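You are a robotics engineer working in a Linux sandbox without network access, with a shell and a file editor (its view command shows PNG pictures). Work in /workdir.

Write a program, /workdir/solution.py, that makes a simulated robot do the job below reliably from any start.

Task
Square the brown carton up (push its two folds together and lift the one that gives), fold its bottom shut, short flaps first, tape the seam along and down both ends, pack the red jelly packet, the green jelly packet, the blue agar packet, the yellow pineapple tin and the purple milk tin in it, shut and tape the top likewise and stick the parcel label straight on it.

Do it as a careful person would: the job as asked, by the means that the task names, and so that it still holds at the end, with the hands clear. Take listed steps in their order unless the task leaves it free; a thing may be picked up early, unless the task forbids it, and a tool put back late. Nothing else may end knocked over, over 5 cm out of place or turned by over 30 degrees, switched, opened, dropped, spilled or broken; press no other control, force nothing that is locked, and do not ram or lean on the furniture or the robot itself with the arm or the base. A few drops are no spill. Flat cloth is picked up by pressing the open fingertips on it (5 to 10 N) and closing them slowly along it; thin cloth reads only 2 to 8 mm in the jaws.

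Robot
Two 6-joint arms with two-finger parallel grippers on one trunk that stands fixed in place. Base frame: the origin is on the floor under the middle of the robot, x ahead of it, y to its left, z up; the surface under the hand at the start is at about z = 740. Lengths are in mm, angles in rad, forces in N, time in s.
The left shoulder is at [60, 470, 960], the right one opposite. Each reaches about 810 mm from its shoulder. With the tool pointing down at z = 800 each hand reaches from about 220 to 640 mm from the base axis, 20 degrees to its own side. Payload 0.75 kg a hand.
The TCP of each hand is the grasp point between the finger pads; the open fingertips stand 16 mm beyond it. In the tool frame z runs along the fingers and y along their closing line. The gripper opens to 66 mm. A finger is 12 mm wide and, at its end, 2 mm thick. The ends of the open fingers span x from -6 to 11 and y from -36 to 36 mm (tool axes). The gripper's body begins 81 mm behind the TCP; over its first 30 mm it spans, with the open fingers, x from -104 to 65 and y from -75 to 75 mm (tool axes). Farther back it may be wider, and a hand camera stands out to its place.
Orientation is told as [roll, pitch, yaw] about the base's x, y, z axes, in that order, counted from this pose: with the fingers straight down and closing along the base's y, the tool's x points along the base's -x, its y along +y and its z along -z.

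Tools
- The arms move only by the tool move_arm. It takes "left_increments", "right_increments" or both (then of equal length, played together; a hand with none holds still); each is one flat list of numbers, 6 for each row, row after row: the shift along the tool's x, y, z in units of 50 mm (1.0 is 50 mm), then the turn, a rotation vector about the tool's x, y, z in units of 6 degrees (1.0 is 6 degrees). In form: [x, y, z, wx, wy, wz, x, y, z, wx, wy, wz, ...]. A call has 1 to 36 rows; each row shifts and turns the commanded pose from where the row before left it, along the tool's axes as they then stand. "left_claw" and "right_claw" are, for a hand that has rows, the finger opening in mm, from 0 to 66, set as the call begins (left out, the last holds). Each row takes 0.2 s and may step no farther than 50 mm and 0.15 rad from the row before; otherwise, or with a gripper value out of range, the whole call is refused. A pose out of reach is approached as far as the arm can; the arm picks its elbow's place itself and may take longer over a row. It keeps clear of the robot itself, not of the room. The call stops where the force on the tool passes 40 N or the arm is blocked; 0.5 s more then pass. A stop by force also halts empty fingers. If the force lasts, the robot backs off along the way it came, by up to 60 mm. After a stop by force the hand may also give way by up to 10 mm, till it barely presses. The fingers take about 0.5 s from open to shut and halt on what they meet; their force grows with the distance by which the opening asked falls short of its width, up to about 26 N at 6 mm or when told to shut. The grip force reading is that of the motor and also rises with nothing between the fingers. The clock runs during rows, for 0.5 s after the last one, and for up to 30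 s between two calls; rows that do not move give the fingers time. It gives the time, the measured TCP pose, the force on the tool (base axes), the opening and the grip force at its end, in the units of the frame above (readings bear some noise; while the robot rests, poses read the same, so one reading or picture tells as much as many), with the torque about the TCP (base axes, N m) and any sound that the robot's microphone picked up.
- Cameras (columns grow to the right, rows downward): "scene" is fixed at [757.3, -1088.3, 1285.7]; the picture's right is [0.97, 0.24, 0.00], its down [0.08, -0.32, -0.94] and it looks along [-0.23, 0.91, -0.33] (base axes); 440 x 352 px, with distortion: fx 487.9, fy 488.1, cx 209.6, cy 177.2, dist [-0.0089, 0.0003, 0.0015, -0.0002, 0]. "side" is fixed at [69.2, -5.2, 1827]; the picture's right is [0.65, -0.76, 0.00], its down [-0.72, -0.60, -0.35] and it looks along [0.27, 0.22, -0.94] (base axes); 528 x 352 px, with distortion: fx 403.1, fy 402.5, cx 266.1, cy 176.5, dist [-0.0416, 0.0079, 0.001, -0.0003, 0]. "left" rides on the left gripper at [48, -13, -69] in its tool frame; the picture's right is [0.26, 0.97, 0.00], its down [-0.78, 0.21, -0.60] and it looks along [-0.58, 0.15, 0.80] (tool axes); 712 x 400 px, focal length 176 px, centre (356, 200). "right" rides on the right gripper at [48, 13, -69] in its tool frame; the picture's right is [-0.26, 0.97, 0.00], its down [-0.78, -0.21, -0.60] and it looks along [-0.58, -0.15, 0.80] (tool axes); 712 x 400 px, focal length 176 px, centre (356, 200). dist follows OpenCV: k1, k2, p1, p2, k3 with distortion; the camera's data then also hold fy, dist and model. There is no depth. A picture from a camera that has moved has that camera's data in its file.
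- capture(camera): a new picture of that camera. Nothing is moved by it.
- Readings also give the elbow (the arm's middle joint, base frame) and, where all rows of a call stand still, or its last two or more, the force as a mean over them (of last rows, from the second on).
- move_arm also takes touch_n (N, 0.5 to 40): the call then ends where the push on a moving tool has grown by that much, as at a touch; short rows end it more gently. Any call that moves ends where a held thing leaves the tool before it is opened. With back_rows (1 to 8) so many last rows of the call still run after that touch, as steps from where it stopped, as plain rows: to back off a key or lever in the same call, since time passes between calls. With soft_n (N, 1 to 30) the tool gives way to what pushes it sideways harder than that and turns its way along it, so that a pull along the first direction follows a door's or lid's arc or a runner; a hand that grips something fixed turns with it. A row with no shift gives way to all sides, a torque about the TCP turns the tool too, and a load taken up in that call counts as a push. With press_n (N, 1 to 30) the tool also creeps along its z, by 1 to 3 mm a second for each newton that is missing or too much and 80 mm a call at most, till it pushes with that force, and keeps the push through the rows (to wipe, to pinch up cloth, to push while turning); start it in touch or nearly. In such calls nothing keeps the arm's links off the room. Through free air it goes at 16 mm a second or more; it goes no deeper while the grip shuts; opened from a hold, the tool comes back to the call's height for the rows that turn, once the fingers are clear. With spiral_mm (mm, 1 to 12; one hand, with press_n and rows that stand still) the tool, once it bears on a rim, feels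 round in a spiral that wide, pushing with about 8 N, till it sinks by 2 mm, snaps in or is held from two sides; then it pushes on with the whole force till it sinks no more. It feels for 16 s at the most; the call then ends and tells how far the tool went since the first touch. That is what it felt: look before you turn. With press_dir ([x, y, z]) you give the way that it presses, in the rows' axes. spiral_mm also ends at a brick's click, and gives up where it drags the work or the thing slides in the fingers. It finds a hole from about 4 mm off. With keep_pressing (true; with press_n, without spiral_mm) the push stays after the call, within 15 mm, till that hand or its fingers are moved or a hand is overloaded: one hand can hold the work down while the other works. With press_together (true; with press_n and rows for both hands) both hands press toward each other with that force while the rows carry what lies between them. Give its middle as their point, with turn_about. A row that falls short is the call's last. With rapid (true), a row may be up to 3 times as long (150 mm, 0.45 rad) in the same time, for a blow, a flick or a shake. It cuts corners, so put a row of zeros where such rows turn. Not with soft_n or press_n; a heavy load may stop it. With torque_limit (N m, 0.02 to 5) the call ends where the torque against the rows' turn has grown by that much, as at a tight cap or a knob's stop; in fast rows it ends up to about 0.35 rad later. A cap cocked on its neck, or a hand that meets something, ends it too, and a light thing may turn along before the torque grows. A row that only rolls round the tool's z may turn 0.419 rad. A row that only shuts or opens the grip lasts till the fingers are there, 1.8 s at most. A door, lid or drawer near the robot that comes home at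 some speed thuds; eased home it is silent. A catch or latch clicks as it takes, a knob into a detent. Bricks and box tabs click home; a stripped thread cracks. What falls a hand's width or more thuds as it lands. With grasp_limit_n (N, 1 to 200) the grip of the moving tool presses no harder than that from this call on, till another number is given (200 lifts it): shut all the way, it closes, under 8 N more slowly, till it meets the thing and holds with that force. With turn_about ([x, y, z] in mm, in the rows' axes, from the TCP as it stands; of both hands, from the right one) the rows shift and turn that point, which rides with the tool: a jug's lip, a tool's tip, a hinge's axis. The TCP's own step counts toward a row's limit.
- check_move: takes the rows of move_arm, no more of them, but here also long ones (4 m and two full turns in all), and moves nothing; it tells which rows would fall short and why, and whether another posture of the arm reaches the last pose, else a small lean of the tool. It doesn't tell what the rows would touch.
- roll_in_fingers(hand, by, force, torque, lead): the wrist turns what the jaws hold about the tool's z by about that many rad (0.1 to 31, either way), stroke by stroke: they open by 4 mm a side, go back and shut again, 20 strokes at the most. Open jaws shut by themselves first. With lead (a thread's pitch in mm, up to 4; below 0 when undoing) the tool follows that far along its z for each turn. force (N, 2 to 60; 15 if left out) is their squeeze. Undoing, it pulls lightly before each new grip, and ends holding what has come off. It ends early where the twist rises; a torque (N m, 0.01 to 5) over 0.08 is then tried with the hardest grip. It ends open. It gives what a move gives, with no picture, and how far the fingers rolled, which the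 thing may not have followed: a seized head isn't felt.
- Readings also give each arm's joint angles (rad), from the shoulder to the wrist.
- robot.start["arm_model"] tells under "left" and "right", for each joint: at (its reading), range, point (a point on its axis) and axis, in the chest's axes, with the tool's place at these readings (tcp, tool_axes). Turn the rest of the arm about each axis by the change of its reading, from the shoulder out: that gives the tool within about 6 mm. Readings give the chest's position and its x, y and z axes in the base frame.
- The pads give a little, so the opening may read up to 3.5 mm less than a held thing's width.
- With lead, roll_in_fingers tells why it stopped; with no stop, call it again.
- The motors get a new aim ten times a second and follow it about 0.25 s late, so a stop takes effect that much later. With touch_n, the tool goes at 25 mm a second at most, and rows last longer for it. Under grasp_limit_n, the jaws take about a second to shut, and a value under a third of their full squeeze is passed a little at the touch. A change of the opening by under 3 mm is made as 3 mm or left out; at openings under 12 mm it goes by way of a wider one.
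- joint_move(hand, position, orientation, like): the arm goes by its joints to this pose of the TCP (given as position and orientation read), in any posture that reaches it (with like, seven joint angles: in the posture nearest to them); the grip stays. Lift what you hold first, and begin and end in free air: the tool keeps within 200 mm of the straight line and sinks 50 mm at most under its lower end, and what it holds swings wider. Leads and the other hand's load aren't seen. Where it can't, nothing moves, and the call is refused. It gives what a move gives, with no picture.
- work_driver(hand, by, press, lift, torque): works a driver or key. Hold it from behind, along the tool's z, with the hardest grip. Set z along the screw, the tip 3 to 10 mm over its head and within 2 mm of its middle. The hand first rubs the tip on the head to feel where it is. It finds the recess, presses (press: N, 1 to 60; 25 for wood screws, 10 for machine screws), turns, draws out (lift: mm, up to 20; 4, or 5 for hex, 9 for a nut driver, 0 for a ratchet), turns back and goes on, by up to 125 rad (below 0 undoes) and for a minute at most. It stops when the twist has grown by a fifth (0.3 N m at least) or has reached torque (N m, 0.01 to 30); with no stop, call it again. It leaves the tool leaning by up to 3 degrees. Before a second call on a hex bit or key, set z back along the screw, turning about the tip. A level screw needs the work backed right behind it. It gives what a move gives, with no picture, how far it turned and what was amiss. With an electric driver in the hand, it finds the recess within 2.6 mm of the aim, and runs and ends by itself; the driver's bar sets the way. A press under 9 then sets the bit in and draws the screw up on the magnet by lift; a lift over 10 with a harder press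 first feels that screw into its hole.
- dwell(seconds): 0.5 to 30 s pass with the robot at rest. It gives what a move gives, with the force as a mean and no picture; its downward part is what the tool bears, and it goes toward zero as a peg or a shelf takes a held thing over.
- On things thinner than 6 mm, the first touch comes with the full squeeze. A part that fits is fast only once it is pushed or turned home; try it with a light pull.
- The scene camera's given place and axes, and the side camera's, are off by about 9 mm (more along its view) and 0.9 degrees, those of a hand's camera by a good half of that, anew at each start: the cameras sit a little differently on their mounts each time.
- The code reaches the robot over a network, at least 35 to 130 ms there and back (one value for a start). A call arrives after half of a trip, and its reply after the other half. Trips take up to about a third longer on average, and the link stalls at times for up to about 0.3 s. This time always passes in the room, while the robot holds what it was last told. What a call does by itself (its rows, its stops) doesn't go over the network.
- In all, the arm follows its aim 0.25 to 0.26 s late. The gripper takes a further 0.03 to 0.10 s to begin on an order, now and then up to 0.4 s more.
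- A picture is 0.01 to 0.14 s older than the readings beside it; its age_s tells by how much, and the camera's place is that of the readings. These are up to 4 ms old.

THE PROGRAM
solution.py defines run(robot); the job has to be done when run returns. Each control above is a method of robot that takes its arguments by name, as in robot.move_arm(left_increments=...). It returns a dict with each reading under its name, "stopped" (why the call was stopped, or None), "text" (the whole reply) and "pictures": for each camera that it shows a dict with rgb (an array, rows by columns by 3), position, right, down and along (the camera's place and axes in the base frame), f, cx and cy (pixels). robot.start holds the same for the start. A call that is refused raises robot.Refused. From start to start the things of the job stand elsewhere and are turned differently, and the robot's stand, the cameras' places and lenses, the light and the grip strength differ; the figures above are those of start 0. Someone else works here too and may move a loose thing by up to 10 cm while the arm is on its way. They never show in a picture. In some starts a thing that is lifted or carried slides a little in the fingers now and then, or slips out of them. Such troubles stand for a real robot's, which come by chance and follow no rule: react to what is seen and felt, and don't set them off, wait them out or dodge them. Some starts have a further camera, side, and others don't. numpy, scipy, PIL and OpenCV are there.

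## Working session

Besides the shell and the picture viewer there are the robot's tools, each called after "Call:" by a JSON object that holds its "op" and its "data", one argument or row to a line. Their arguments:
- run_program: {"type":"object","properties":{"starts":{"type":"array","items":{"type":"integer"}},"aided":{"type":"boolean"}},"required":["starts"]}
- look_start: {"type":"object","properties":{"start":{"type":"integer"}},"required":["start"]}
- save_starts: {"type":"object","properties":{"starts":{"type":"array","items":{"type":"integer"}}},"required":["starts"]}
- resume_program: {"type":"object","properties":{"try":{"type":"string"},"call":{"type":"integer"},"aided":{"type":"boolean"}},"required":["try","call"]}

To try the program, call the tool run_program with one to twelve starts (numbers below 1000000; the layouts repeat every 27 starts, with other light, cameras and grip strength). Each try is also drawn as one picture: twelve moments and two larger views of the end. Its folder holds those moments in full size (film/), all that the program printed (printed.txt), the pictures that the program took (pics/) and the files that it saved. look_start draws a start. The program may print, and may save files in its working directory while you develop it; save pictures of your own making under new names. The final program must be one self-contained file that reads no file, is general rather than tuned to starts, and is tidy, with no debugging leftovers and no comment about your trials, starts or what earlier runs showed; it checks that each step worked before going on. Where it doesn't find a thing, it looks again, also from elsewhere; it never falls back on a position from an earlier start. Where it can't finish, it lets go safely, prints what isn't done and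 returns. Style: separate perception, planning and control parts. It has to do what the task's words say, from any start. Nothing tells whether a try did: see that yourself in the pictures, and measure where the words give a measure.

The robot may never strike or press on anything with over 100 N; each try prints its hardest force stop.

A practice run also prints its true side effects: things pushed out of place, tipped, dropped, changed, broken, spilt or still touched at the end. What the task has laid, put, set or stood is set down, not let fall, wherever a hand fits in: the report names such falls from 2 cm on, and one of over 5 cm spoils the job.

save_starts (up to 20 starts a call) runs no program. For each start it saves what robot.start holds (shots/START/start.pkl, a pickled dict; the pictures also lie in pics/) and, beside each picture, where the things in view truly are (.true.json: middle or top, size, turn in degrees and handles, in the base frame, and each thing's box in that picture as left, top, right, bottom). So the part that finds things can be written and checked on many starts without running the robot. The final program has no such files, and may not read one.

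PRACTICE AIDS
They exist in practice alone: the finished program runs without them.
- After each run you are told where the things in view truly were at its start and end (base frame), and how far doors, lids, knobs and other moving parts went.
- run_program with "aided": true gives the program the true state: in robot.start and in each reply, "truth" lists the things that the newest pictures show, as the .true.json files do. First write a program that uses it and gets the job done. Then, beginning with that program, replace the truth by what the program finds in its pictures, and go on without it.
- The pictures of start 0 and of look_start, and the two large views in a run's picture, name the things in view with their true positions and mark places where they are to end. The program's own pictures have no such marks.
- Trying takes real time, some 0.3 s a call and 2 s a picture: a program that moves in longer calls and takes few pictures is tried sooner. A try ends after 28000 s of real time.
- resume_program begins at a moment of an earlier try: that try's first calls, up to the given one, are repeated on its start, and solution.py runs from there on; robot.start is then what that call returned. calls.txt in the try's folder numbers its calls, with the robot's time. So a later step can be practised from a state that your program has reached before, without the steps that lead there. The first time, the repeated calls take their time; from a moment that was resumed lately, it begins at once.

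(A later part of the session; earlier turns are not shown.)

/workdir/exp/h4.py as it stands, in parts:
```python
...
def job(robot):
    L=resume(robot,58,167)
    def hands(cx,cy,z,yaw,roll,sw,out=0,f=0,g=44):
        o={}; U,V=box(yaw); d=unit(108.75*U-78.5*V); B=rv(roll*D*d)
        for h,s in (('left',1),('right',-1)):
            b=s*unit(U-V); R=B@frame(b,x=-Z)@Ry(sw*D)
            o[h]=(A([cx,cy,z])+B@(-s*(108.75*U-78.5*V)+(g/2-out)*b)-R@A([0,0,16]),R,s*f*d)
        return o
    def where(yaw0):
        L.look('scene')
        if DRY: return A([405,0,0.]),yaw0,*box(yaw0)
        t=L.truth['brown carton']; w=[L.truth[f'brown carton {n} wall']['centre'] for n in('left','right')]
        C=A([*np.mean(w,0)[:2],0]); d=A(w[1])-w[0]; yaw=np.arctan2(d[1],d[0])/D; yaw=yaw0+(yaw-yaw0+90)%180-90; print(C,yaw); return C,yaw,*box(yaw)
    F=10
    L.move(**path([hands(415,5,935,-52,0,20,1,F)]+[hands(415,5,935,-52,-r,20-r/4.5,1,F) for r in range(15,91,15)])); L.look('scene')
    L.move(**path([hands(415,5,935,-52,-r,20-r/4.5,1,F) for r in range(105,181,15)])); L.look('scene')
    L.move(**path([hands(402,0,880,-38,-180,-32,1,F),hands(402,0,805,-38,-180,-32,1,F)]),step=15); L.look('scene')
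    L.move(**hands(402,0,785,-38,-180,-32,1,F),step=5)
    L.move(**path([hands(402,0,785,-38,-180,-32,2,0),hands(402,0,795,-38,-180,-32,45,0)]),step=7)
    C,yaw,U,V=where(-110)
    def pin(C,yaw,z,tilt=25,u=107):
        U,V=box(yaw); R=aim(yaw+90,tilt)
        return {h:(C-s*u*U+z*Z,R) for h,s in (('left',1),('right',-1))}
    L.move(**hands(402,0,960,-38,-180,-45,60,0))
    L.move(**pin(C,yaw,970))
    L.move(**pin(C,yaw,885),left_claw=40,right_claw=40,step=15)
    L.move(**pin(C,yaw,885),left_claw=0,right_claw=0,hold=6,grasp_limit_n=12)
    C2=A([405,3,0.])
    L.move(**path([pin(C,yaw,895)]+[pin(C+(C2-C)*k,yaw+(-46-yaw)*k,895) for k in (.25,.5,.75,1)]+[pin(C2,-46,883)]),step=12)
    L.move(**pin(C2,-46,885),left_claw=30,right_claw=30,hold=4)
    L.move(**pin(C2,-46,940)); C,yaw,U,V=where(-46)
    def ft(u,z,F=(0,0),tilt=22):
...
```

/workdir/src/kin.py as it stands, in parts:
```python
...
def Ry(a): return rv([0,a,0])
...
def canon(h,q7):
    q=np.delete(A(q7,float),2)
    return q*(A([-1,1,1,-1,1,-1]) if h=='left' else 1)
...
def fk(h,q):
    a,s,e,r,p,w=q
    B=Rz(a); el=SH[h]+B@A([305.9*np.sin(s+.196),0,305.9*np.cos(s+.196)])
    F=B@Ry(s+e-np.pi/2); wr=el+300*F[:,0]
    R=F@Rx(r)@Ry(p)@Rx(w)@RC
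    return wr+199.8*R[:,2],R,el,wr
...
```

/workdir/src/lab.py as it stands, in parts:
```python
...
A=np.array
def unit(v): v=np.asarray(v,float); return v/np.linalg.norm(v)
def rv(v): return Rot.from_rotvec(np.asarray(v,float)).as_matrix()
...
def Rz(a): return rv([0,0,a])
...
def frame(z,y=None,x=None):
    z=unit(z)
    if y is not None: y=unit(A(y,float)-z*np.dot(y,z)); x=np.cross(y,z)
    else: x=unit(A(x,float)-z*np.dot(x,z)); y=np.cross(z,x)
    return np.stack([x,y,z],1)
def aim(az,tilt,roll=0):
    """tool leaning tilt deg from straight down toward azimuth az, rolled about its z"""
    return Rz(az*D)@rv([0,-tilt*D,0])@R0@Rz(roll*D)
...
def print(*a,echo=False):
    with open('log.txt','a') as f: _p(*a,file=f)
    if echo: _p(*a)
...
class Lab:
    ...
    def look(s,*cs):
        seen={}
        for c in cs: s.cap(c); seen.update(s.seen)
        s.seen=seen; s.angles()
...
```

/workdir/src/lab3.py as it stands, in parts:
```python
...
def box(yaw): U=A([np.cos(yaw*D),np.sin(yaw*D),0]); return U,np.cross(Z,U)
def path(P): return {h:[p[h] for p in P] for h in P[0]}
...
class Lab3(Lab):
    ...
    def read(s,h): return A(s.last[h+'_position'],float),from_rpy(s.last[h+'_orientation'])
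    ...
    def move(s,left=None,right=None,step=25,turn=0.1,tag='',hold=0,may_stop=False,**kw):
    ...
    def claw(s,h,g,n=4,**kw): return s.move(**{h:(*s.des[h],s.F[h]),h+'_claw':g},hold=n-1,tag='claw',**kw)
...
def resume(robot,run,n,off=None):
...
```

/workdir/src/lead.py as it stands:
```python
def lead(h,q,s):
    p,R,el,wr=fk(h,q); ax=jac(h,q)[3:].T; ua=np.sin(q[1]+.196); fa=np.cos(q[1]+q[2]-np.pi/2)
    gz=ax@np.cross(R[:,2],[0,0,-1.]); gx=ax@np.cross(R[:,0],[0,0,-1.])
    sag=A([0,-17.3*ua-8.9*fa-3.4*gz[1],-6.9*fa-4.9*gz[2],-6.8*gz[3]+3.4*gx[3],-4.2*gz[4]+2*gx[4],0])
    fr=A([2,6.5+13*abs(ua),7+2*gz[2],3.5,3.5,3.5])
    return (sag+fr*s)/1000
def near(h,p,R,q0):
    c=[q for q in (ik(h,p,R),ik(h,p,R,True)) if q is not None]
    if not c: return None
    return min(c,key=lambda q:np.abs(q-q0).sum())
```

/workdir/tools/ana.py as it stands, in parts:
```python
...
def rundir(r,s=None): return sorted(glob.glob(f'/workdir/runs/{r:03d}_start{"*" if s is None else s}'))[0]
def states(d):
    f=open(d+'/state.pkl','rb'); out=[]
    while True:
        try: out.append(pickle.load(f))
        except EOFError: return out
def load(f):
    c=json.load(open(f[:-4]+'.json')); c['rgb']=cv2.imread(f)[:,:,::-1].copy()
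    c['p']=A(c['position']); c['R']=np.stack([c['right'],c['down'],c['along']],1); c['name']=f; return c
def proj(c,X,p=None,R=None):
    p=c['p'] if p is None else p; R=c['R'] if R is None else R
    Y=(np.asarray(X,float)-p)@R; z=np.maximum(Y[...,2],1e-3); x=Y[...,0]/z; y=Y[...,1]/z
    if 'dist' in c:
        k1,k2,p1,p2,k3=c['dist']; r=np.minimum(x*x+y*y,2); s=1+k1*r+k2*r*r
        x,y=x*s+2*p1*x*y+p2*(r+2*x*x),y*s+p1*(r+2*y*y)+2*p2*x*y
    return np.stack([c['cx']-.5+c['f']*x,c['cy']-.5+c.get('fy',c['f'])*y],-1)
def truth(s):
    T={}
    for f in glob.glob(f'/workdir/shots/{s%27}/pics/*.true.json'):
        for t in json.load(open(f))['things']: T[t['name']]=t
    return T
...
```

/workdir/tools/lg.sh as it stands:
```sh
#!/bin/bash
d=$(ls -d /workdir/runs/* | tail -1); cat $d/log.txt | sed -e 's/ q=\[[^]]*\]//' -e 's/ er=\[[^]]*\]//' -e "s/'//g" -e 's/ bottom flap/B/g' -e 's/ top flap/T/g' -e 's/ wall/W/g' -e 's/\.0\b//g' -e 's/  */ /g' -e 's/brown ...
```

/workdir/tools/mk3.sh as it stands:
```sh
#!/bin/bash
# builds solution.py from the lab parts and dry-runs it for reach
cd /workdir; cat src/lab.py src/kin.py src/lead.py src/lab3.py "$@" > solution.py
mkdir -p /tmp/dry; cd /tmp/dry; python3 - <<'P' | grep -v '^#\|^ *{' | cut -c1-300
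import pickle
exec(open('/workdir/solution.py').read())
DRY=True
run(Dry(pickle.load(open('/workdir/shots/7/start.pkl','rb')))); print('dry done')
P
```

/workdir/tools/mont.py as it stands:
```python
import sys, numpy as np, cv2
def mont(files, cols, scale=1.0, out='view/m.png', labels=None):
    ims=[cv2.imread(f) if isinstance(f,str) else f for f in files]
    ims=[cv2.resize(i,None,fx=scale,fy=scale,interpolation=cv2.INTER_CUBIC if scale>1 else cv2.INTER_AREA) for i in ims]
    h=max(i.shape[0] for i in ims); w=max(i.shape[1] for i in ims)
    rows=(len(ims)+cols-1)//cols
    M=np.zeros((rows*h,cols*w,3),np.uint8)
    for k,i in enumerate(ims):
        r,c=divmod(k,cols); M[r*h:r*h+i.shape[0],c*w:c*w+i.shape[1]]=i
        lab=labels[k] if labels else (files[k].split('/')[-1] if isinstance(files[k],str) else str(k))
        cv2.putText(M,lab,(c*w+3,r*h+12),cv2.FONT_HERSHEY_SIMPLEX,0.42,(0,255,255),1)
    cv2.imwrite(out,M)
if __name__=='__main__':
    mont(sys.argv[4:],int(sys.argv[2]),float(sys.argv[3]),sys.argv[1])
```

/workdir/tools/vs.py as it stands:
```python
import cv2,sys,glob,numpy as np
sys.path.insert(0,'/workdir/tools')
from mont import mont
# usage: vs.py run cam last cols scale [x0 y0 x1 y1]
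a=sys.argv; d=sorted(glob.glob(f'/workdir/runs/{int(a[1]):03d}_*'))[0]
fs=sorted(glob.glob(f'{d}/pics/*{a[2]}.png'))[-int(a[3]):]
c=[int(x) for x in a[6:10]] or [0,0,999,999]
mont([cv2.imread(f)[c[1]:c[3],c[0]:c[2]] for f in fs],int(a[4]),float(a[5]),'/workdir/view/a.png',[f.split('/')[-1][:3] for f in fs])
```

```bash
cd /workdir; tools/lg.sh | cut -c1-200 | sed -e 's/[a-z]*B: [0-9.]*,\?//g'; python3 tools/vs.py 59 scene 10 5 1 100 60 360 280
```

```text
#168 l p=[407 131 934] e=[-2.9 -3.2 -1.8] F=[-2 2 0] g=44/1 stopped in row 16 (right hand): the held thing left the tool; the commanded pose is now th
#168 r p=[ 418 -125 932] e=[-1.7 -0.5 -1.8] F=[ 1 0 -1] g=44/1 stopped in row 16 (right hand): the held thing left the tool; the commanded pose is now th
FAULT stopped in row 16 (right hand): the held thing left the tool; the commanded pose is now the measured oneTraceback (most recent call last):
  File "/workdir/tools/vs.py", line 8, in <module>
    mont([cv2.imread(f)[c[1]:c[3],c[0]:c[2]] for f in fs],int(a[4]),float(a[5]),'/workdir/view/a.png',[f.split('/')[-1][:3] for f in fs])
    ~~~~^^^^^^^^^^^^^^^^^^^^^^^^^^^^^^^^^^^^^^^^^^^^^^^^^^^^^^^^^^^^^^^^^^^^^^^^^^^^^^^^^^^^^^^^^^^^^^^^^^^^^^^^^^^^^^^^^^^^^^^^^^^^^^^^^
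  File "/workdir/tools/mont.py", line 5, in mont
    h=max(i.shape[0] for i in ims); w=max(i.shape[1] for i in ims)
ValueError: max() iterable argument is empty
```

```bash
cd /workdir; python3 - <<'E'
s=open('exp/h4.py').read()
s=s.replace("resume(robot,58,167)","resume(robot,58,155)").replace("g=44","g=66")
s=s.replace("    F=10\n","""    F=12; x,y,yaw=420.5,7,-52
    L.move(**path([hands(x,y,861,yaw,0,20,45),hands(x,y,861,yaw,0,20,4)]),left_claw=66,right_claw=66,step=10)
    L.move(**hands(x,y,861,yaw,0,20,1,F),hold=2)
""").replace("-32,45,0)","-32,50,0)").replace("-45,60,0)","-45,70,0)")
open('exp/h4.py','w').write(s)
E
tools/mk3.sh exp/gun.py exp/h4.py
```

```text
dry done
```

Call:
{"op": "resume_program", "data": {
  "try": "058_start7",
  "call": 155,
  "aided": true
}}

```text
start 7: the program ran to its end; ended at 258 s after 9 calls; force stops 1, the hardest at 44 N; side effects: pc carton is still touched; pc carton right is still touched; pc carton back is still touched; pc carton left is still touched; pc red is still touched; picture: runs/060_start7/film.png
truly, at the start (base frame, mm): brown carton middle [440.0, -13.0, 742.0], turned -96.0 degrees; red jelly packet middle [299.0, 198.0, 755.0], turned -99.0 degrees; brown carton inside top [401.0, -9.0, 818.0], turned -96.0 degrees; green jelly packet middle [414.0, 221.0, 755.0], turned -92.0 degrees; blue agar packet middle [407.0, 323.0, 752.0], turned -88.0 degrees; yellow pineapple tin middle [320.0, 332.0, 758.0], turned -97.0 degrees; purple milk tin middle [369.0, -496.0, 757.0], turned -90.0 degrees; parcel label middle [583.0, 287.0, 815.0], turned -105.0 degrees; brown carton back bottom flap middle [341.0, -153.0, 751.0], turned to 0.0 degrees (shut 90.0, open 0.0); brown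 carton front bottom flap middle [357.0, -4.0, 742.0], turned to 0.0 degrees (shut 90.0, open 0.0); brown carton left bottom flap middle [364.0, 26.0, 748.0], turned to 0.0 degrees (shut 90.0, open 0.0); brown carton back wall middle [425.0, -162.0, 751.0], turned to 178.0 degrees (shut 90.0, open 0.0); brown carton right bottom flap middle [342.0, -183.0, 744.0], turned to -0.0 degrees (shut 90.0, open 0.0); brown carton left wall middle [444.0, 17.0, 748.0], turned to 2.0 degrees (shut 90.0, open 0.0); brown carton right wall middle [421.0, -192.0, 744.0], turned to 2.0 degrees (shut 90.0, open 0.0); brown carton back top flap middle [508.0, -171.0, 751.0], turned to 0.0 degrees (shut 90.0, open 0.0)
truly, at the end (base frame, mm): brown carton middle [482.0, -36.0, 791.0], turned -111.0 degrees; red jelly packet middle [304.0, 191.0, 755.0], turned -99.0 degrees; green jelly packet middle [414.0, 221.0, 755.0], turned -92.0 degrees; blue agar packet middle [407.0, 323.0, 752.0], turned -88.0 degrees; yellow pineapple tin middle [320.0, 332.0, 758.0], turned -97.0 degrees; purple milk tin middle [369.0, -496.0, 757.0], turned -90.0 degrees; parcel label middle [583.0, 287.0, 815.0], turned -105.0 degrees; brown carton right wall middle [372.0, -109.0, 790.0], turned to 88.9 degrees (shut 90.0, open 0.0); brown carton left wall middle [449.0, 90.0, 799.0], turned to 88.9 degrees (shut 90.0, open 0.0); brown carton right bottom flap middle [384.0, -71.0, 751.0], turned to 90.7 degrees (shut 90.0, open 0.0); brown carton left bottom flap middle [435.0, 56.0, 756.0], turned to 91.0 degrees (shut 90.0, open 0.0); brown carton back wall middle [338.0, 17.0, 798.0], turned to 91.1 degrees (shut 90.0, open 0.0); brown carton left top flap middle [450.0, 86.0, 879.0], turned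 to 0.0 degrees (shut 90.0, open 0.0); brown carton right top flap middle [374.0, -113.0, 870.0], turned to -0.0 degrees (shut 90.0, open 0.0); brown carton front bottom flap middle [446.0, -20.0, 748.0], turned to 90.4 degrees (shut 90.0, open 0.0); brown carton back bottom flap middle [373.0, 5.0, 751.0], turned to 90.3 degrees (shut 90.0, open 0.0)
truly, parts that move: brown carton back bottom flap turns from 90 (shut) to 0 (open) degrees: 0 at the start, 0 to 90.4 on the way, 90.3 at the end; brown carton front bottom flap turns from 90 (shut) to 0 (open) degrees: 0 at the start, 0 to 90.5 on the way, 90.4 at the end; brown carton left bottom flap turns from 90 (shut) to 0 (open) degrees: 0 at the start, 0 to 93.5 on the way, 91 at the end; brown carton back wall turns from 90 (shut) to 0 (open) degrees: 178 at the start, 91 to 178 on the way, 91.1 at the end; brown carton right bottom flap turns from 90 (shut) to 0 (open) degrees: -0 at the start, -0 to 92.5 on the way, 90.7 at the end; brown carton left wall turns from 90 (shut) to 0 (open) degrees: 2 at the start, 2 to 89 on the way, 88.9 at the end; brown carton right wall turns from 90 (shut) to 0 (open) degrees: 2 at the start, 2 to 89 on the way, 88.9 at the end; brown carton back top flap turns from 90 (shut) to 0 (open) degrees: 0 at the start, 0 to 0 on the way, 0 at the end
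FAULT stopped in row 4 (left hand): the force on the tool passed its limit at 44 N (the readings are from after the stop); the commanded pose is now the measured one
```

```bash
cd /workdir; tools/lg.sh | cut -c1-200 | sed -e 's/[a-z]*B: [0-9.]*,\?//g'; python3 tools/vs.py 60 scene 10 5 1 100 60 360 280
```

```text
#156 l p=[413 126 866] e=[-0.8 -1.4 -0.6] F=[-6 3 3] g=66/0 
#156 r p=[ 427 -114 869] e=[-0.4 -0.9 2.2] F=[-5 -3 2] g=66/0 
#157 l p=[412 122 866] e=[-1.4 -2.4 -0.6] F=[-6 14 4] g=66/1 
#157 r p=[ 428 -111 869] e=[ 0. -0.6 2.6] F=[ -5 -14 3] g=66/0 
#158 l p=[409 120 939] e=[-1.9 -3.3 1.1] F=[ 7 8 -7] g=66/1 
#158 r p=[ 417 -113 931] e=[-2.9 0.3 -1.2] F=[ 6 -7 -4] g=66/0 
 {   rightW: 89} [(C, [412, -42, 997], -90, 143)]
#160 l p=[414 121 940] e=[ 1.2 -1. -0.6] F=[-2 13 -7] g=66/1 
#160 r p=[ 418 -116 941] e=[ 1.1 -3.8 0.5] F=[ -7 -16 2] g=66/1 
 {   rightW: 88.9} [(C, [480, -41, 937], -125, 92)]
#162 l p=[375 112 813] e=[ 2.1 -0.4 -0.6] F=[-9 18 3] g=66/2 
#162 r p=[ 435 -118 813] e=[ 3.6 -5.7 -0.1] F=[ -2 -16 4] g=66/0 
 {    rightW: 88.9} [(C, [478, -30, 806], -111, 92)]
#164 l p=[380 106 812] e=[ 7.9 -6.5 18.8] F=[ 2 -1 5] g=66/2 stopped in row 4 (left hand): the force on the tool passed its limit at 44 N (the readings
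#164 r p=[ 440 -125 795] e=[ 8.7 -12.4 1.4] F=[ 5 0 -3] g=66/1 stopped in row 4 (left hand): the force on the tool passed its limit at 44 N (the readings
FAULT stopped in row 4 (left hand): the force on the tool passed its limit at 44 N (the readings are from after the stop); the commanded pose is now the measured one
```

```bash
cd /workdir; python3 - <<'E'
s=open('exp/h4.py').read()
a=s.index("    def hands"); b=s.index("    def where")
s=s[:a]+'''    def hands(cx,cy,z,yaw,roll,sw,out=0,f=0,g=66,spin=180):
        o={}; U,V=box(yaw); d=unit(108.75*U-78.5*V); B=rv(roll*D*d)
        for h,s in (('left',1),('right',-1)):
            b=s*unit(U-V); R=B@frame(b,x=-Z)@Ry(sw*D)@Rz(s*spin*D)
            o[h]=(A([cx,cy,z])+B@(-s*(108.75*U-78.5*V)+(g/2-out)*b-22*Z)-R@A([0,0,16]),R,s*f*d)
        return o
'''+s[b:]
a=s.index("    F=12"); b=s.index("    C,yaw,U,V=where(-110)")
s=s[:a]+'''    F=12; x,y,yaw=420.5,7,-52
    L.move(**path([hands(x,y,960,yaw,0,35,70,spin=k) for k in (0,60,120,180)]),turn=.14)
    L.move(**path([hands(x,y,861,yaw,0,35,45),hands(x,y,861,yaw,0,35,4)]),left_claw=66,right_claw=66,step=10)
    L.move(**hands(x,y,861,yaw,0,35,1,F),hold=2)
    L.move(**path([hands(415,5,935,-52,0,30,1,F)]+[hands(415,5,935,-52,r,30-r/3,1,F) for r in range(15,91,15)])); L.look('scene')
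    L.move(**path([hands(415,5,935,-52,r,30-r/3,1,F) for r in range(105,181,15)])); L.look('scene')
    L.move(**path([hands(402,0,880,-48,180,-35,1,F),hands(402,0,805,-48,180,-35,1,F)]),step=15); L.look('scene')
    L.move(**hands(402,0,785,-48,180,-35,1,F),step=5)
    L.move(**path([hands(402,0,785,-48,180,-35,2,0),hands(402,0,800,-48,180,-35,50,0)]),step=7)
'''+s[b:]
s=s.replace("hands(402,0,960,-38,-180,-45,70,0)","hands(402,0,940,-48,180,-45,60,0)").replace("where(-110)","where(-120)")
open('exp/h4.py','w').write(s)
E
tools/mk3.sh exp/gun.py exp/h4.py
```

```text
FAULT ik left  [421.5 190.8 947.2] [-0.3, 0.31, 1.84, -1.11, 1.12, 3.04] from [-0.3, 0.31, 1.84, -1.11, 1.12, 2.91]
dry done
```

```bash
cd /workdir; sed -i 's/@Rz(s\*spin\*D)/@Rz(-s*spin*D)/' exp/h4.py; tools/mk3.sh exp/gun.py exp/h4.py
```

```text
dry done
```

Call:
{"op": "resume_program", "data": {
  "try": "058_start7",
  "call": 155,
  "aided": true
}}

```text
start 7: the program ran to its end; ended at 330 s after 44 calls; force stops 0; side effects: none; picture: runs/061_start7/film.png
truly, at the start (base frame, mm): brown carton middle [440.0, -13.0, 742.0], turned -96.0 degrees; red jelly packet middle [299.0, 198.0, 755.0], turned -99.0 degrees; brown carton inside top [401.0, -9.0, 818.0], turned -96.0 degrees; green jelly packet middle [414.0, 221.0, 755.0], turned -92.0 degrees; blue agar packet middle [407.0, 323.0, 752.0], turned -88.0 degrees; yellow pineapple tin middle [320.0, 332.0, 758.0], turned -97.0 degrees; purple milk tin middle [369.0, -496.0, 757.0], turned -90.0 degrees; parcel label middle [583.0, 287.0, 815.0], turned -105.0 degrees; brown carton back bottom flap middle [341.0, -153.0, 751.0], turned to 0.0 degrees (shut 90.0, open 0.0); brown carton front bottom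 flap middle [357.0, -4.0, 742.0], turned to 0.0 degrees (shut 90.0, open 0.0); brown carton left bottom flap middle [364.0, 26.0, 748.0], turned to 0.0 degrees (shut 90.0, open 0.0); brown carton back wall middle [425.0, -162.0, 751.0], turned to 178.0 degrees (shut 90.0, open 0.0); brown carton right bottom flap middle [342.0, -183.0, 744.0], turned to -0.0 degrees (shut 90.0, open 0.0); brown carton left wall middle [444.0, 17.0, 748.0], turned to 2.0 degrees (shut 90.0, open 0.0); brown carton right wall middle [421.0, -192.0, 744.0], turned to 2.0 degrees (shut 90.0, open 0.0); brown carton back top flap middle [508.0, -171.0, 751.0], turned to 0.0 degrees (shut 90.0, open 0.0)
truly, at the end (base frame, mm): brown carton middle [459.0, 55.0, 787.0], turned -47.0 degrees; red jelly packet middle [299.0, 198.0, 755.0], turned -99.0 degrees; brown carton inside top [403.0, 3.0, 748.0], turned -47.0 degrees; green jelly packet middle [414.0, 221.0, 755.0], turned -92.0 degrees; blue agar packet middle [407.0, 323.0, 752.0], turned -88.0 degrees; yellow pineapple tin middle [320.0, 332.0, 758.0], turned -97.0 degrees; purple milk tin middle [369.0, -496.0, 757.0], turned -90.0 degrees; parcel label middle [583.0, 287.0, 815.0], turned -105.0 degrees; brown carton front top flap middle [484.0, 79.0, 848.0], turned to -66.7 degrees (shut 90.0, open 0.0); brown carton back top flap middle [323.0, -75.0, 851.0], turned to -62.7 degrees (shut 90.0, open 0.0); brown carton left top flap middle [307.0, 105.0, 845.0], turned to -64.7 degrees (shut 90.0, open 0.0); brown carton right top flap middle [500.0, -100.0, 848.0], turned to -61.1 degrees (shut 90.0, open 0.0); brown carton back wall middle [348.0, -52.0, 787.0], turned to 91.2 degrees (shut 90.0, open 0.0); brown carton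 left wall middle [331.0, 80.0, 787.0], turned to 88.8 degrees (shut 90.0, open 0.0); brown carton right wall middle [476.0, -76.0, 787.0], turned to 88.8 degrees (shut 90.0, open 0.0); brown carton front bottom flap middle [431.0, 29.0, 742.0], turned to 90.2 degrees (shut 90.0, open 0.0)
truly, parts that move: brown carton back bottom flap turns from 90 (shut) to 0 (open) degrees: 0 at the start, 0 to 90.4 on the way, 90.1 at the end; brown carton front bottom flap turns from 90 (shut) to 0 (open) degrees: 0 at the start, 0 to 90.5 on the way, 90.2 at the end; brown carton left bottom flap turns from 90 (shut) to 0 (open) degrees: 0 at the start, 0 to 93.5 on the way, 89.9 at the end; brown carton back wall turns from 90 (shut) to 0 (open) degrees: 178 at the start, 91 to 178 on the way, 91.2 at the end; brown carton right bottom flap turns from 90 (shut) to 0 (open) degrees: -0 at the start, -0 to 92.5 on the way, 89.9 at the end; brown carton left wall turns from 90 (shut) to 0 (open) degrees: 2 at the start, 2 to 89 on the way, 88.8 at the end; brown carton right wall turns from 90 (shut) to 0 (open) degrees: 2 at the start, 2 to 89 on the way, 88.8 at the end; brown carton back top flap turns from 90 (shut) to 0 (open) degrees: 0 at the start, -109.9 to 3.7 on the way, -62.7 at the end
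```

```bash
cd /workdir; tools/lg.sh | cut -c1-200 | sed -e 's/[a-z]*B: [0-9.]*,\?//g'; python3 tools/vs.py 61 scene 10 5 1 100 60 360 280
```

```text
#156 l p=[422 189 950] e=[ 0.6 -1.9 2.6] F=[ 0 -1 -3] g=66/0 
#156 r p=[ 419 -178 953] e=[-0.6 -0.9 5.7] F=[ 0 0 -4] g=55/0 
#157 l p=[414 126 847] e=[ 0.4 0.6 -0.9] F=[-7 4 4] g=66/0 
#157 r p=[ 429 -113 851] e=[ 1.3 -2.1 2.5] F=[-6 -5 4] g=66/0 
#158 l p=[416 125 847] e=[ 2.6 3.1 -0.9] F=[-7 18 4] g=66/0 
#158 r p=[ 432 -112 851] e=[ 4.4 -4.1 3. ] F=[ -6 -18 3] g=66/0 
#159 l p=[432 122 932] e=[-0.3 -2.3 -0.7] F=[-7 13 2] g=66/1 
#159 r p=[ 438 -111 939] e=[-3.5 1.1 1. ] F=[ -6 -14 4] g=66/1 
 {  rightW: 88.9} [(C, [413, -42, 873], -88, 37)]
#161 l p=[414 120 964] e=[ 0.7 -0.9 -0.9] F=[ 9 6 -4] g=66/2 
#161 r p=[ 416 -111 969] e=[-1. -0. 4.5] F=[ 9 -7 -2] g=66/0 
 {  rightW: 88.9} [(C, [478, -41, 938], -126, 93)]
#163 l p=[395 113 837] e=[ 2.1 -1.8 1. ] F=[ 0 10 3] g=66/2 
#163 r p=[ 411 -116 837] e=[-0.8 -1.3 1.1] F=[ 0 -13 3] g=66/1 
 {  rightW: 88.9} [(C, [469, -43, 806], -122, 92)]
#165 l p=[395 111 823] e=[ 2.4 -4. 7.2] F=[-10 21 13] g=66/1 
#165 r p=[ 411 -118 817] e=[-0.1 -3.3 1. ] F=[ -6 -20 7] g=66/1 
#166 l p=[380 160 831] e=[ 0.4 -2.3 0.1] F=[ 6 -4 -6] g=66/0 
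#166 r p=[ 424 -162 835] e=[0.1 0.5 3.3] F=[ 7 2 -6] g=66/0 
 {  rightW: 88.8} [(C, [469, -42, 787], -121, 90)]
[403. -3.5 0. ] -121.46754336856502
#168 l p=[379 168 973] e=[ 1.6 -2. -0.8] F=[ 0 -1 -5] g=66/0 
#168 r p=[ 424 -171 976] e=[-2.4 -0.4 3. ] F=[ 2 0 -4] g=66/0 
#169 l p=[460 86 971] e=[ 1.1 -1.4 1.1] F=[-7 8 -2] g=66/0 
#169 r p=[346 -96 972] e=[-1.3 -1.1 1.7] F=[-3 -8 -2] g=66/0 
#170 l p=[460 85 887] e=[ 0.9 -2.8 1.9] F=[0 0 4] g=42/0 
#170 r p=[346 -95 887] e=[-1.4 -0.5 1.7] F=[0 1 2] g=40/0 
#171 l p=[460 86 885] e=[ 1.2 -1.4 -0.5] F=[ 0 -1 6] g=3/11 
#171 r p=[347 -95 884] e=[-0.4 -0.6 -0.6] F=[1 0 2] g=3/12 
#172 l p=[333 80 885] e=[ 2.3 -0.4 2.2] F=[0 0 6] g=3/12 
#172 r p=[479 -77 886] e=[ 0.2 -2.6 2.9] F=[ 0 -1 2] g=3/12 
#173 l p=[331 79 884] e=[ 0. -0.7 -1.2] F=[-2 3 0] g=30/0 
#173 r p=[479 -76 886] e=[-0.6 -1.8 0.9] F=[1 2 0] g=30/0 
#174 l p=[331 79 940] e=[ 0.5 -1.3 -0.1] F=[ 1 -1 -5] g=30/0 
#174 r p=[480 -75 944] e=[ 0.2 -0.9 3.9] F=[ 1 2 -5] g=30/0 
 {  rightW: 88.8} [(C, [460, 55, 787], -46, 90)]
[405.5 0. 0. ] -45.57103537311477
#176 l p=[342 55 900] e=[ 0.4 -1.3 -0. ] F=[ 0 -2 3] g=3/0 
#176 r p=[459 -64 903] e=[-1.3 0.8 3.3] F=[1 0 3] g=4/0 
#177 l p=[333 67 899] e=[ 2.5 -1.2 1.5] F=[ 7 -12 -2] g=3/0 
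#177 r p=[473 -78 901] e=[ 0.8 -1.6 2.9] F=[2 4 4] g=4/0 
#178 l p=[314 87 894] e=[ 2.9 -0.9 0.9] F=[ 8 -13 -2] g=3/0 
#178 r p=[484 -89 897] e=[-8.2 7.4 3.2] F=[-3 3 5] g=4/0 
#179 l p=[299 102 879] e=[ 3.9 -1.9 3.4] F=[ 8 -12 0] g=3/0 
#179 r p=[ 500 -104 879] e=[-7.7 8.6 3.7] F=[-2 2 6] g=4/0 
#180 l p=[291 110 851] e=[ 2.8 -1.8 2.2] F=[ 2 -3 6] g=3/0 
#180 r p=[ 508 -112 852] e=[-6.7 8.2 3.4] F=[-2 1 6] g=4/0 
#181 l p=[291 109 832] e=[ 2.1 -1.2 2.1] F=[ 1 -1 6] g=3/0 
#181 r p=[ 510 -112 836] e=[-3.6 6.9 5.9] F=[0 0 6] g=5/0 
 { leftT: -113.3,  rightT: -107.1, rightW: 88.8} [(C, [458, 57, 787], -46, 90)]
#184 l p=[317 81 973] e=[ 0.1 -0.8 -1.7] F=[-4 10 -2] g=3/0 
#184 r p=[483 -89 979] e=[-2. 0.4 3.8] F=[ 1 0 -4] g=4/0 
 { leftT: -64.9,  rightT: -61.2, rightW: 88.8} [(C, [459, 55, 787], -46, 90)]
[404.5 0.5 0. ] -45.758840124268545
#186 l p=[440 44 904] e=[ 0.2 -2.5 4.1] F=[-6 6 2] g=3/0 
#186 r p=[372 -44 913] e=[ 6.3 -1.5 12.8] F=[ 1 -1 12] g=4/0 
 { backT: 3.7,  frontT: -1.7, leftT: -64.9, rightT: -61.2, rightW: 88.8} [(C, [459, 55, 787], -46, 90)]
#188 l p=[449 52 902] e=[-1.6 -5.6 3. ] F=[-8 3 1] g=3/0 
#188 r p=[357 -59 912] e=[ 6.2 -1.7 13.1] F=[8 6 6] g=4/0 
#189 l p=[463 67 896] e=[ -7.4 -10.2 1. ] F=[-10 1 1] g=3/0 
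#189 r p=[332 -79 897] e=[ 1.4 -2.2 2.2] F=[ 7 6 -2] g=4/0 
#190 l p=[478 78 882] e=[ -8.9 -15.2 5.4] F=[-4 -2 9] g=2/0 
#190 r p=[318 -93 883] e=[ 3.1 -0.6 5.8] F=[7 8 2] g=4/0 
#191 l p=[487 87 855] e=[ -7.5 -13.6 4.8] F=[ 2 -5 8] g=3/0 
#191 r p=[ 309 -100 852] e=[ 2.2 -0.2 2. ] F=[2 1 6] g=4/0 
#192 l p=[489 91 834] e=[-3.8 -8.5 3.5] F=[ 2 -2 7] g=3/1 
#192 r p=[309 -99 833] e=[1.4 0.1 1.9] F=[2 1 5] g=5/1 
 { backT: -109.4,  frontT: -115.6,   rightW: 88.8} [(C, [459, 54, 787], -47, 90)]
#195 l p=[459 147 993] e=[ 0.8 -1.8 -0.5] F=[ 9 -6 0] g=3/0 
#195 r p=[ 328 -163 995] e=[-0.9 -0.3 1.5] F=[ 1 1 -4] g=4/0 
 {backT: -62.7,  frontT: -66.7,  leftT: -64.7, rightT: -61.1, rightW: 88.8} [(C, [459, 55, 787], -47, 90)]
[403.5 2. 0. ] -47.09293430528815
 {backT: -62.7,  frontT: -66.7,  leftT: -64.7, rightT: -61.1, rightW: 88.8} [(C, [459, 55, 787], -47, 90)]
```

```bash
cd /workdir; cat > exp/p1.py <<'E'
DRY=False
def job(robot):
    L=resume(robot,61,199)
    L.move(right=((400,-60,1010),aim(60,0)),right_claw=60)
    zc=unit(A([-0.58,0.15,0.80]))
    for az in (0,):
        R=aim(-85,50); L.move(left=(A([400,190,1010]),R),left_claw=66)
    for az in (90,0):
        L.move(right=((400,-20,1000),aim(az,0)))
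        L.move(left=(A([400,130,1060]),aim(-90,55))); L.look('left')
E
tools/mk3.sh exp/gun.py exp/p1.py; tail -1 runs/061_start7/calls.txt | cut -c1-100; python3 - <<'E'
exec(open('/workdir/tools/ana.py').read())
T=truth(7)
for n,t in T.items(): print(n,t.get('size'),t.get('centre',t.get('top')),t.get('yaw'))
print(states(rundir(61))[-1][0])
E
```

```text
FAULT ik right  [ 400.   -33.3 1003.3] [0.91, 0.89, 0.33, 0.0, 1.92, -0.49] from [0.9, 0.82, 0.47, 0.0, 1.85, -0.41]
dry done
199 330.3 s capture
brown carton [210.0, 91.0, 4.0] [440.0, -13.0, 742.0] -96.0
red jelly packet [75.0, 50.0, 30.0] [299.0, 198.0, 755.0] -99.0
brown carton inside [198.0, 138.0] [401.0, -9.0, 818.0] -96.0
green jelly packet [75.0, 50.0, 30.0] [414.0, 221.0, 755.0] -92.0
blue agar packet [70.0, 42.0, 24.0] [407.0, 323.0, 752.0] -88.0
yellow pineapple tin [52.0, 52.0, 36.0] [320.0, 332.0, 758.0] -97.0
purple milk tin [48.0, 48.0, 34.0] [369.0, -496.0, 757.0] -90.0
parcel label [76.0, 114.0, 0.0] [583.0, 287.0, 815.0] -105.0
brown carton back bottom flap None [341.0, -153.0, 751.0] None
brown carton front bottom flap None [357.0, -4.0, 742.0] None
brown carton left bottom flap None [364.0, 26.0, 748.0] None
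brown carton back wall None [425.0, -162.0, 751.0] None
brown carton right bottom flap None [342.0, -183.0, 744.0] None
brown carton left wall None [444.0, 17.0, 748.0] None
brown carton right wall None [421.0, -192.0, 744.0] None
brown carton back top flap None [508.0, -171.0, 751.0] None
199
```

```bash
cd /workdir; cat > exp/p1.py <<'E'
DRY=False
def job(robot):
    L=resume(robot,61,199)
    L.move(right=((400,-130,990),aim(60,0)),right_claw=60)
    for az in (90,0):
        L.move(right=((400,-130,990),aim(az,0)))
        L.move(left=(A([400,20,1030]),aim(-90,60))); L.look('left','scene')
E
tools/mk3.sh exp/gun.py exp/p1.py
```

```text
dry done
```

Call:
{"op": "resume_program", "data": {
  "try": "061_start7",
  "call": 199,
  "aided": true
}}

```text
start 7: the program ran to its end; ended at 341 s after 9 calls; force stops 0; side effects: none; picture: runs/062_start7/film.png
truly, at the start (base frame, mm): brown carton middle [440.0, -13.0, 742.0], turned -96.0 degrees; red jelly packet middle [299.0, 198.0, 755.0], turned -99.0 degrees; brown carton inside top [401.0, -9.0, 818.0], turned -96.0 degrees; green jelly packet middle [414.0, 221.0, 755.0], turned -92.0 degrees; blue agar packet middle [407.0, 323.0, 752.0], turned -88.0 degrees; yellow pineapple tin middle [320.0, 332.0, 758.0], turned -97.0 degrees; purple milk tin middle [369.0, -496.0, 757.0], turned -90.0 degrees; parcel label middle [583.0, 287.0, 815.0], turned -105.0 degrees; brown carton back bottom flap middle [341.0, -153.0, 751.0], turned to 0.0 degrees (shut 90.0, open 0.0); brown carton front bottom flap middle [357.0, -4.0, 742.0], turned to 0.0 degrees (shut 90.0, open 0.0); brown carton left bottom flap middle [364.0, 26.0, 748.0], turned to 0.0 degrees (shut 90.0, open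 0.0); brown carton back wall middle [425.0, -162.0, 751.0], turned to 178.0 degrees (shut 90.0, open 0.0); brown carton right bottom flap middle [342.0, -183.0, 744.0], turned to -0.0 degrees (shut 90.0, open 0.0); brown carton left wall middle [444.0, 17.0, 748.0], turned to 2.0 degrees (shut 90.0, open 0.0); brown carton right wall middle [421.0, -192.0, 744.0], turned to 2.0 degrees (shut 90.0, open 0.0); brown carton back top flap middle [508.0, -171.0, 751.0], turned to 0.0 degrees (shut 90.0, open 0.0)
truly, at the end (base frame, mm): brown carton middle [459.0, 55.0, 787.0], turned -47.0 degrees; red jelly packet middle [299.0, 198.0, 755.0], turned -99.0 degrees; brown carton inside top [403.0, 3.0, 748.0], turned -47.0 degrees; green jelly packet middle [414.0, 221.0, 755.0], turned -92.0 degrees; blue agar packet middle [407.0, 323.0, 752.0], turned -88.0 degrees; yellow pineapple tin middle [320.0, 332.0, 758.0], turned -97.0 degrees; purple milk tin middle [369.0, -496.0, 757.0], turned -90.0 degrees; parcel label middle [583.0, 287.0, 815.0], turned -105.0 degrees; brown carton back top flap middle [323.0, -75.0, 851.0], turned to -62.7 degrees (shut 90.0, open 0.0); brown carton right top flap middle [500.0, -100.0, 848.0], turned to -61.1 degrees (shut 90.0, open 0.0); brown carton front top flap middle [484.0, 79.0, 848.0], turned to -66.7 degrees (shut 90.0, open 0.0); brown carton back wall middle [348.0, -52.0, 787.0], turned to 91.2 degrees (shut 90.0, open 0.0); brown carton right wall middle [476.0, -76.0, 787.0], turned to 88.8 degrees (shut 90.0, open 0.0); brown carton left top flap middle [307.0, 105.0, 845.0], turned to -64.7 degrees (shut 90.0, open 0.0); brown carton left wall middle [331.0, 80.0, 787.0], turned to 88.8 degrees (shut 90.0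, open 0.0); brown carton right bottom flap middle [450.0, -49.0, 746.0], turned to 89.9 degrees (shut 90.0, open 0.0)
truly, parts that move: brown carton back bottom flap turns from 90 (shut) to 0 (open) degrees: 0 at the start, 0 to 90.4 on the way, 90.1 at the end; brown carton front bottom flap turns from 90 (shut) to 0 (open) degrees: 0 at the start, 0 to 90.5 on the way, 90.2 at the end; brown carton left bottom flap turns from 90 (shut) to 0 (open) degrees: 0 at the start, 0 to 93.5 on the way, 89.9 at the end; brown carton back wall turns from 90 (shut) to 0 (open) degrees: 178 at the start, 91 to 178 on the way, 91.2 at the end; brown carton right bottom flap turns from 90 (shut) to 0 (open) degrees: -0 at the start, -0 to 92.5 on the way, 89.9 at the end; brown carton left wall turns from 90 (shut) to 0 (open) degrees: 2 at the start, 2 to 89 on the way, 88.8 at the end; brown carton right wall turns from 90 (shut) to 0 (open) degrees: 2 at the start, 2 to 89 on the way, 88.8 at the end; brown carton back top flap turns from 90 (shut) to 0 (open) degrees: 0 at the start, -109.9 to 3.7 on the way, -62.7 at the end
```

```bash
cd /workdir; cat > /tmp/a.py <<'E'
exec(open('/workdir/tools/ana.py').read())
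d=rundir(62); fs=sorted(glob.glob(d+'/pics/*left.png'))[-2:]; S=states(d)
OFF7={'left':A([.42,-.32,.3,-.66,.14,-.1])*D,'right':A([.35,-.17,.51,-.34,-1.48,-.66])*D}
out=[]
for f,st,ax in zip(fs,(S[-5],S[-1]),(1,0)):
    c=load(f); r=st[2]
    p,R=fk('right',canon('right',r['right_joint angles'])+OFF7['right'])[:2]
    pl,Rl=fk('left',canon('left',r['left_joint angles'])+OFF7['left'])[:2]; p0,R0_=fk('left',canon('left',r['left_joint angles']))[:2]
    cp=pl+Rl@R0_.T@(c['p']-p0); cR=Rl@R0_.T@c['R']
    a,z=np.meshgrid(np.arange(-130,130,.5),np.arange(-190,30,.5))
    X=p+a[...,None]*R[:,ax]+z[...,None]*R[:,2]
    if ax==0: X=X+35*R[:,1]
    uv=proj(c,X,cp,cR).astype(np.float32); im=cv2.remap(c['rgb'][:,:,::-1].copy(),uv[...,0],uv[...,1],cv2.INTER_CUBIC)
    im=np.clip((im/255.)**.6*255,0,255).astype(np.uint8)
    for k in range(-120,130,20): cv2.line(im,(2*(k+130),0),(2*(k+130),440),(0,255,255) if k==0 else (0,140,0),1)
    for k in range(-180,30,20): cv2.line(im,(0,2*(k+190)),(520,2*(k+190)),(0,255,255) if k==0 else (0,140,0),1)
    out.append(im)
cv2.imwrite('/workdir/view/a.png',np.hstack(out))
E
python3 /tmp/a.py
```

```text
(no output)
```

View /workdir/view/a.png

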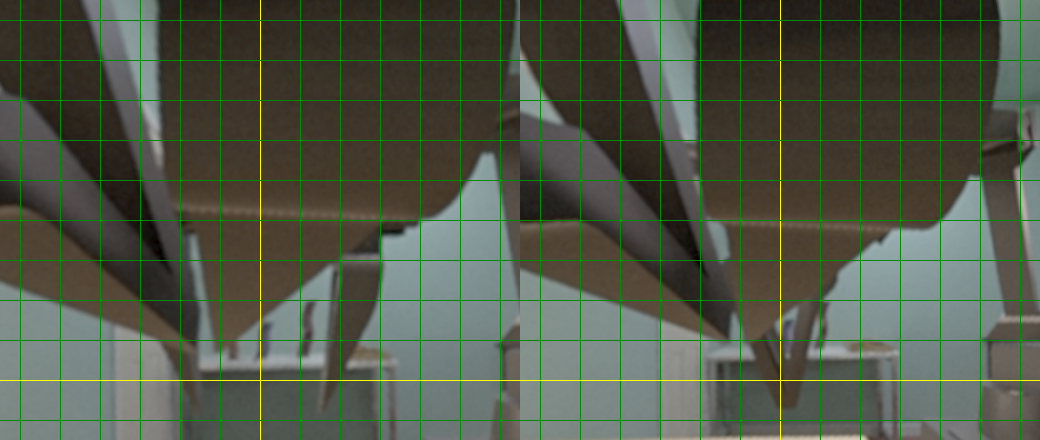

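```bash
cd /workdir; cat > exp/p2.py <<'E'
DRY=False
def job(robot):
    L=resume(robot,61,199)
    C=A([403.5,2,0.]); yaw=-47; U,V=box(yaw)
    T={'red':(299,198,-99,30,50),'green':(414,221,-92,30,50),'blue':(407,323,-88,24,42),'yellow':(320,332,-90,36,52),'purple':(369,-496,0,34,48)}
    cells=[('purple','right',-4,15,25,0,743.5),('red','left',60,29,28,15,747),('green','left',60,-29,28,-15,747),('blue','left',-64,-26,8,-8,747),('yellow','left',-68,28,8,15,747)]
    for n,h,u,v,tilt,lean,floor in cells:
        x,y,az,H,W=T[n]; R=aim(az,tilt); p=A([x,y,740+H-1.])
        L.move(**{h:[(L.des[h][0]*[1,1,0]+1000*Z,L.des[h][1]),(p+200*Z,R),(p+45*Z,R)],h+'_claw':66},step=40,turn=.14)
        L.move(**{h:(p,R)},step=12); L.claw(h,0,n=7,grasp_limit_n=10); L.load[h]=1
        Q=rv(lean*D*U)@aim(yaw+(90 if h=='right' else 0),tilt); mid=R.T@A([0,0,1-H/2])
        q=C+u*U+v*V+(floor+H/2+W/2*np.sin(abs(lean)*D)+5)*Z-Q@mid
        L.move(**{h:[(p+30*Z,R),(p*[1,1,0]+950*Z,R),(q*[1,1,0]+950*Z,Q),(q+50*Z,Q)]},step=30,turn=.12)
        L.move(**{h:(q,Q)},step=10); L.look('scene',h)
        L.load[h]=0; L.claw(h,W+6,n=3)
        L.move(**{h:[(q-30*Q[:,2],Q),(q*[1,1,0]+950*Z,Q)]},step=20); L.look(h)
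        print([(k[:6],B@(A(t['centre'])-C),t['yaw'],t['tilt']) for k,t in L.seen.items() if 'packet' in k or ' tin' in k for B in [A([U,V,Z])] if np.linalg.norm((A(t['centre'])-C)[:2])<120])
        if h=='right': L.move(right=((350,-300,1000),aim(40,10)))
E
tools/mk3.sh exp/gun.py exp/p2.py
```

```text
FAULT ik right  [ 369.  -496.   795.5] [-0.12, 0.14, 2.57, 1.6, 0.05, -1.7] from [-0.12, 0.09, 2.57, 0.77, 0.07, -0.88]
dry done
```

```bash
cd /workdir; sed -i "s/-496,0,34/-496,70,34/" exp/p2.py; tools/mk3.sh exp/gun.py exp/p2.py
```

```text
[]
[]
[]
[]
[]
dry done
```

Call:
{"op": "resume_program", "data": {
  "try": "061_start7",
  "call": 199,
  "aided": true
}}

```text
start 7: the program ran to its end; ended at 432 s after 51 calls; force stops 0; side effects: none; picture: runs/063_start7/film.png
truly, at the start (base frame, mm): brown carton middle [440.0, -13.0, 742.0], turned -96.0 degrees; red jelly packet middle [299.0, 198.0, 755.0], turned -99.0 degrees; brown carton inside top [401.0, -9.0, 818.0], turned -96.0 degrees; green jelly packet middle [414.0, 221.0, 755.0], turned -92.0 degrees; blue agar packet middle [407.0, 323.0, 752.0], turned -88.0 degrees; yellow pineapple tin middle [320.0, 332.0, 758.0], turned -97.0 degrees; purple milk tin middle [369.0, -496.0, 757.0], turned -90.0 degrees; parcel label middle [583.0, 287.0, 815.0], turned -105.0 degrees; brown carton back bottom flap middle [341.0, -153.0, 751.0], turned to 0.0 degrees (shut 90.0, open 0.0); brown carton front bottom flap middle [357.0, -4.0, 742.0], turned to 0.0 degrees (shut 90.0, open 0.0); brown carton left bottom flap middle [364.0, 26.0, 748.0], turned to 0.0 degrees (shut 90.0, open 0.0); brown carton back wall middle [425.0, -162.0, 751.0], turned to 178.0 degrees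 (shut 90.0, open 0.0); brown carton right bottom flap middle [342.0, -183.0, 744.0], turned to -0.0 degrees (shut 90.0, open 0.0); brown carton left wall middle [444.0, 17.0, 748.0], turned to 2.0 degrees (shut 90.0, open 0.0); brown carton right wall middle [421.0, -192.0, 744.0], turned to 2.0 degrees (shut 90.0, open 0.0); brown carton back top flap middle [508.0, -171.0, 751.0], turned to 0.0 degrees (shut 90.0, open 0.0)
truly, at the end (base frame, mm): brown carton middle [459.0, 53.0, 787.0], turned -48.0 degrees; red jelly packet middle [467.0, -20.0, 762.0], turned -48.0 degrees; brown carton inside top [402.0, 1.0, 748.0], turned -48.0 degrees; green jelly packet middle [418.0, -66.0, 762.0], turned -47.0 degrees; blue agar packet middle [339.0, 28.0, 759.0], turned -47.0 degrees; yellow pineapple tin middle [379.0, 70.0, 765.0], turned -54.0 degrees; purple milk tin middle [305.0, -537.0, 757.0], turned -84.0 degrees; parcel label middle [583.0, 287.0, 815.0], turned -105.0 degrees; brown carton left top flap middle [307.0, 104.0, 845.0], turned to -64.8 degrees (shut 90.0, open 0.0); brown carton front top flap middle [485.0, 77.0, 848.0], turned to -66.3 degrees (shut 90.0, open 0.0); brown carton left wall middle [331.0, 79.0, 787.0], turned to 88.8 degrees (shut 90.0, open 0.0); brown carton back top flap middle [322.0, -75.0, 851.0], turned to -62.5 degrees (shut 90.0, open 0.0); brown carton back wall middle [347.0, -53.0, 787.0], turned to 91.2 degrees (shut 90.0, open 0.0); brown carton left bottom flap middle [357.0, 51.0, 746.0], turned to 89.9 degrees (shut 90.0, open 0.0); brown carton front bottom flap middle [431.0, 27.0, 742.0], turned to 90.2 degrees (shut 90.0, open 0.0); brown carton back bottom flap middle [375.0, -27.0, 742.0], turned to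 90.0 degrees (shut 90.0, open 0.0)
truly, parts that move: brown carton back bottom flap turns from 90 (shut) to 0 (open) degrees: 0 at the start, 0 to 90.1 on the way, 90 at the end; brown carton front bottom flap turns from 90 (shut) to 0 (open) degrees: 0 at the start, 0 to 90.2 on the way, 90.2 at the end; brown carton left bottom flap turns from 90 (shut) to 0 (open) degrees: 0 at the start, 0 to 89.9 on the way, 89.9 at the end; brown carton back wall turns from 90 (shut) to 0 (open) degrees: 178 at the start, 91.2 to 178 on the way, 91.2 at the end; brown carton right bottom flap turns from 90 (shut) to 0 (open) degrees: -0 at the start, -0 to 89.9 on the way, 89.9 at the end; brown carton left wall turns from 90 (shut) to 0 (open) degrees: 2 at the start, 2 to 88.8 on the way, 88.8 at the end; brown carton right wall turns from 90 (shut) to 0 (open) degrees: 2 at the start, 2 to 88.8 on the way, 88.8 at the end; brown carton back top flap turns from 90 (shut) to 0 (open) degrees: 0 at the start, -62.7 to 0 on the way, -62.5 at the end
```

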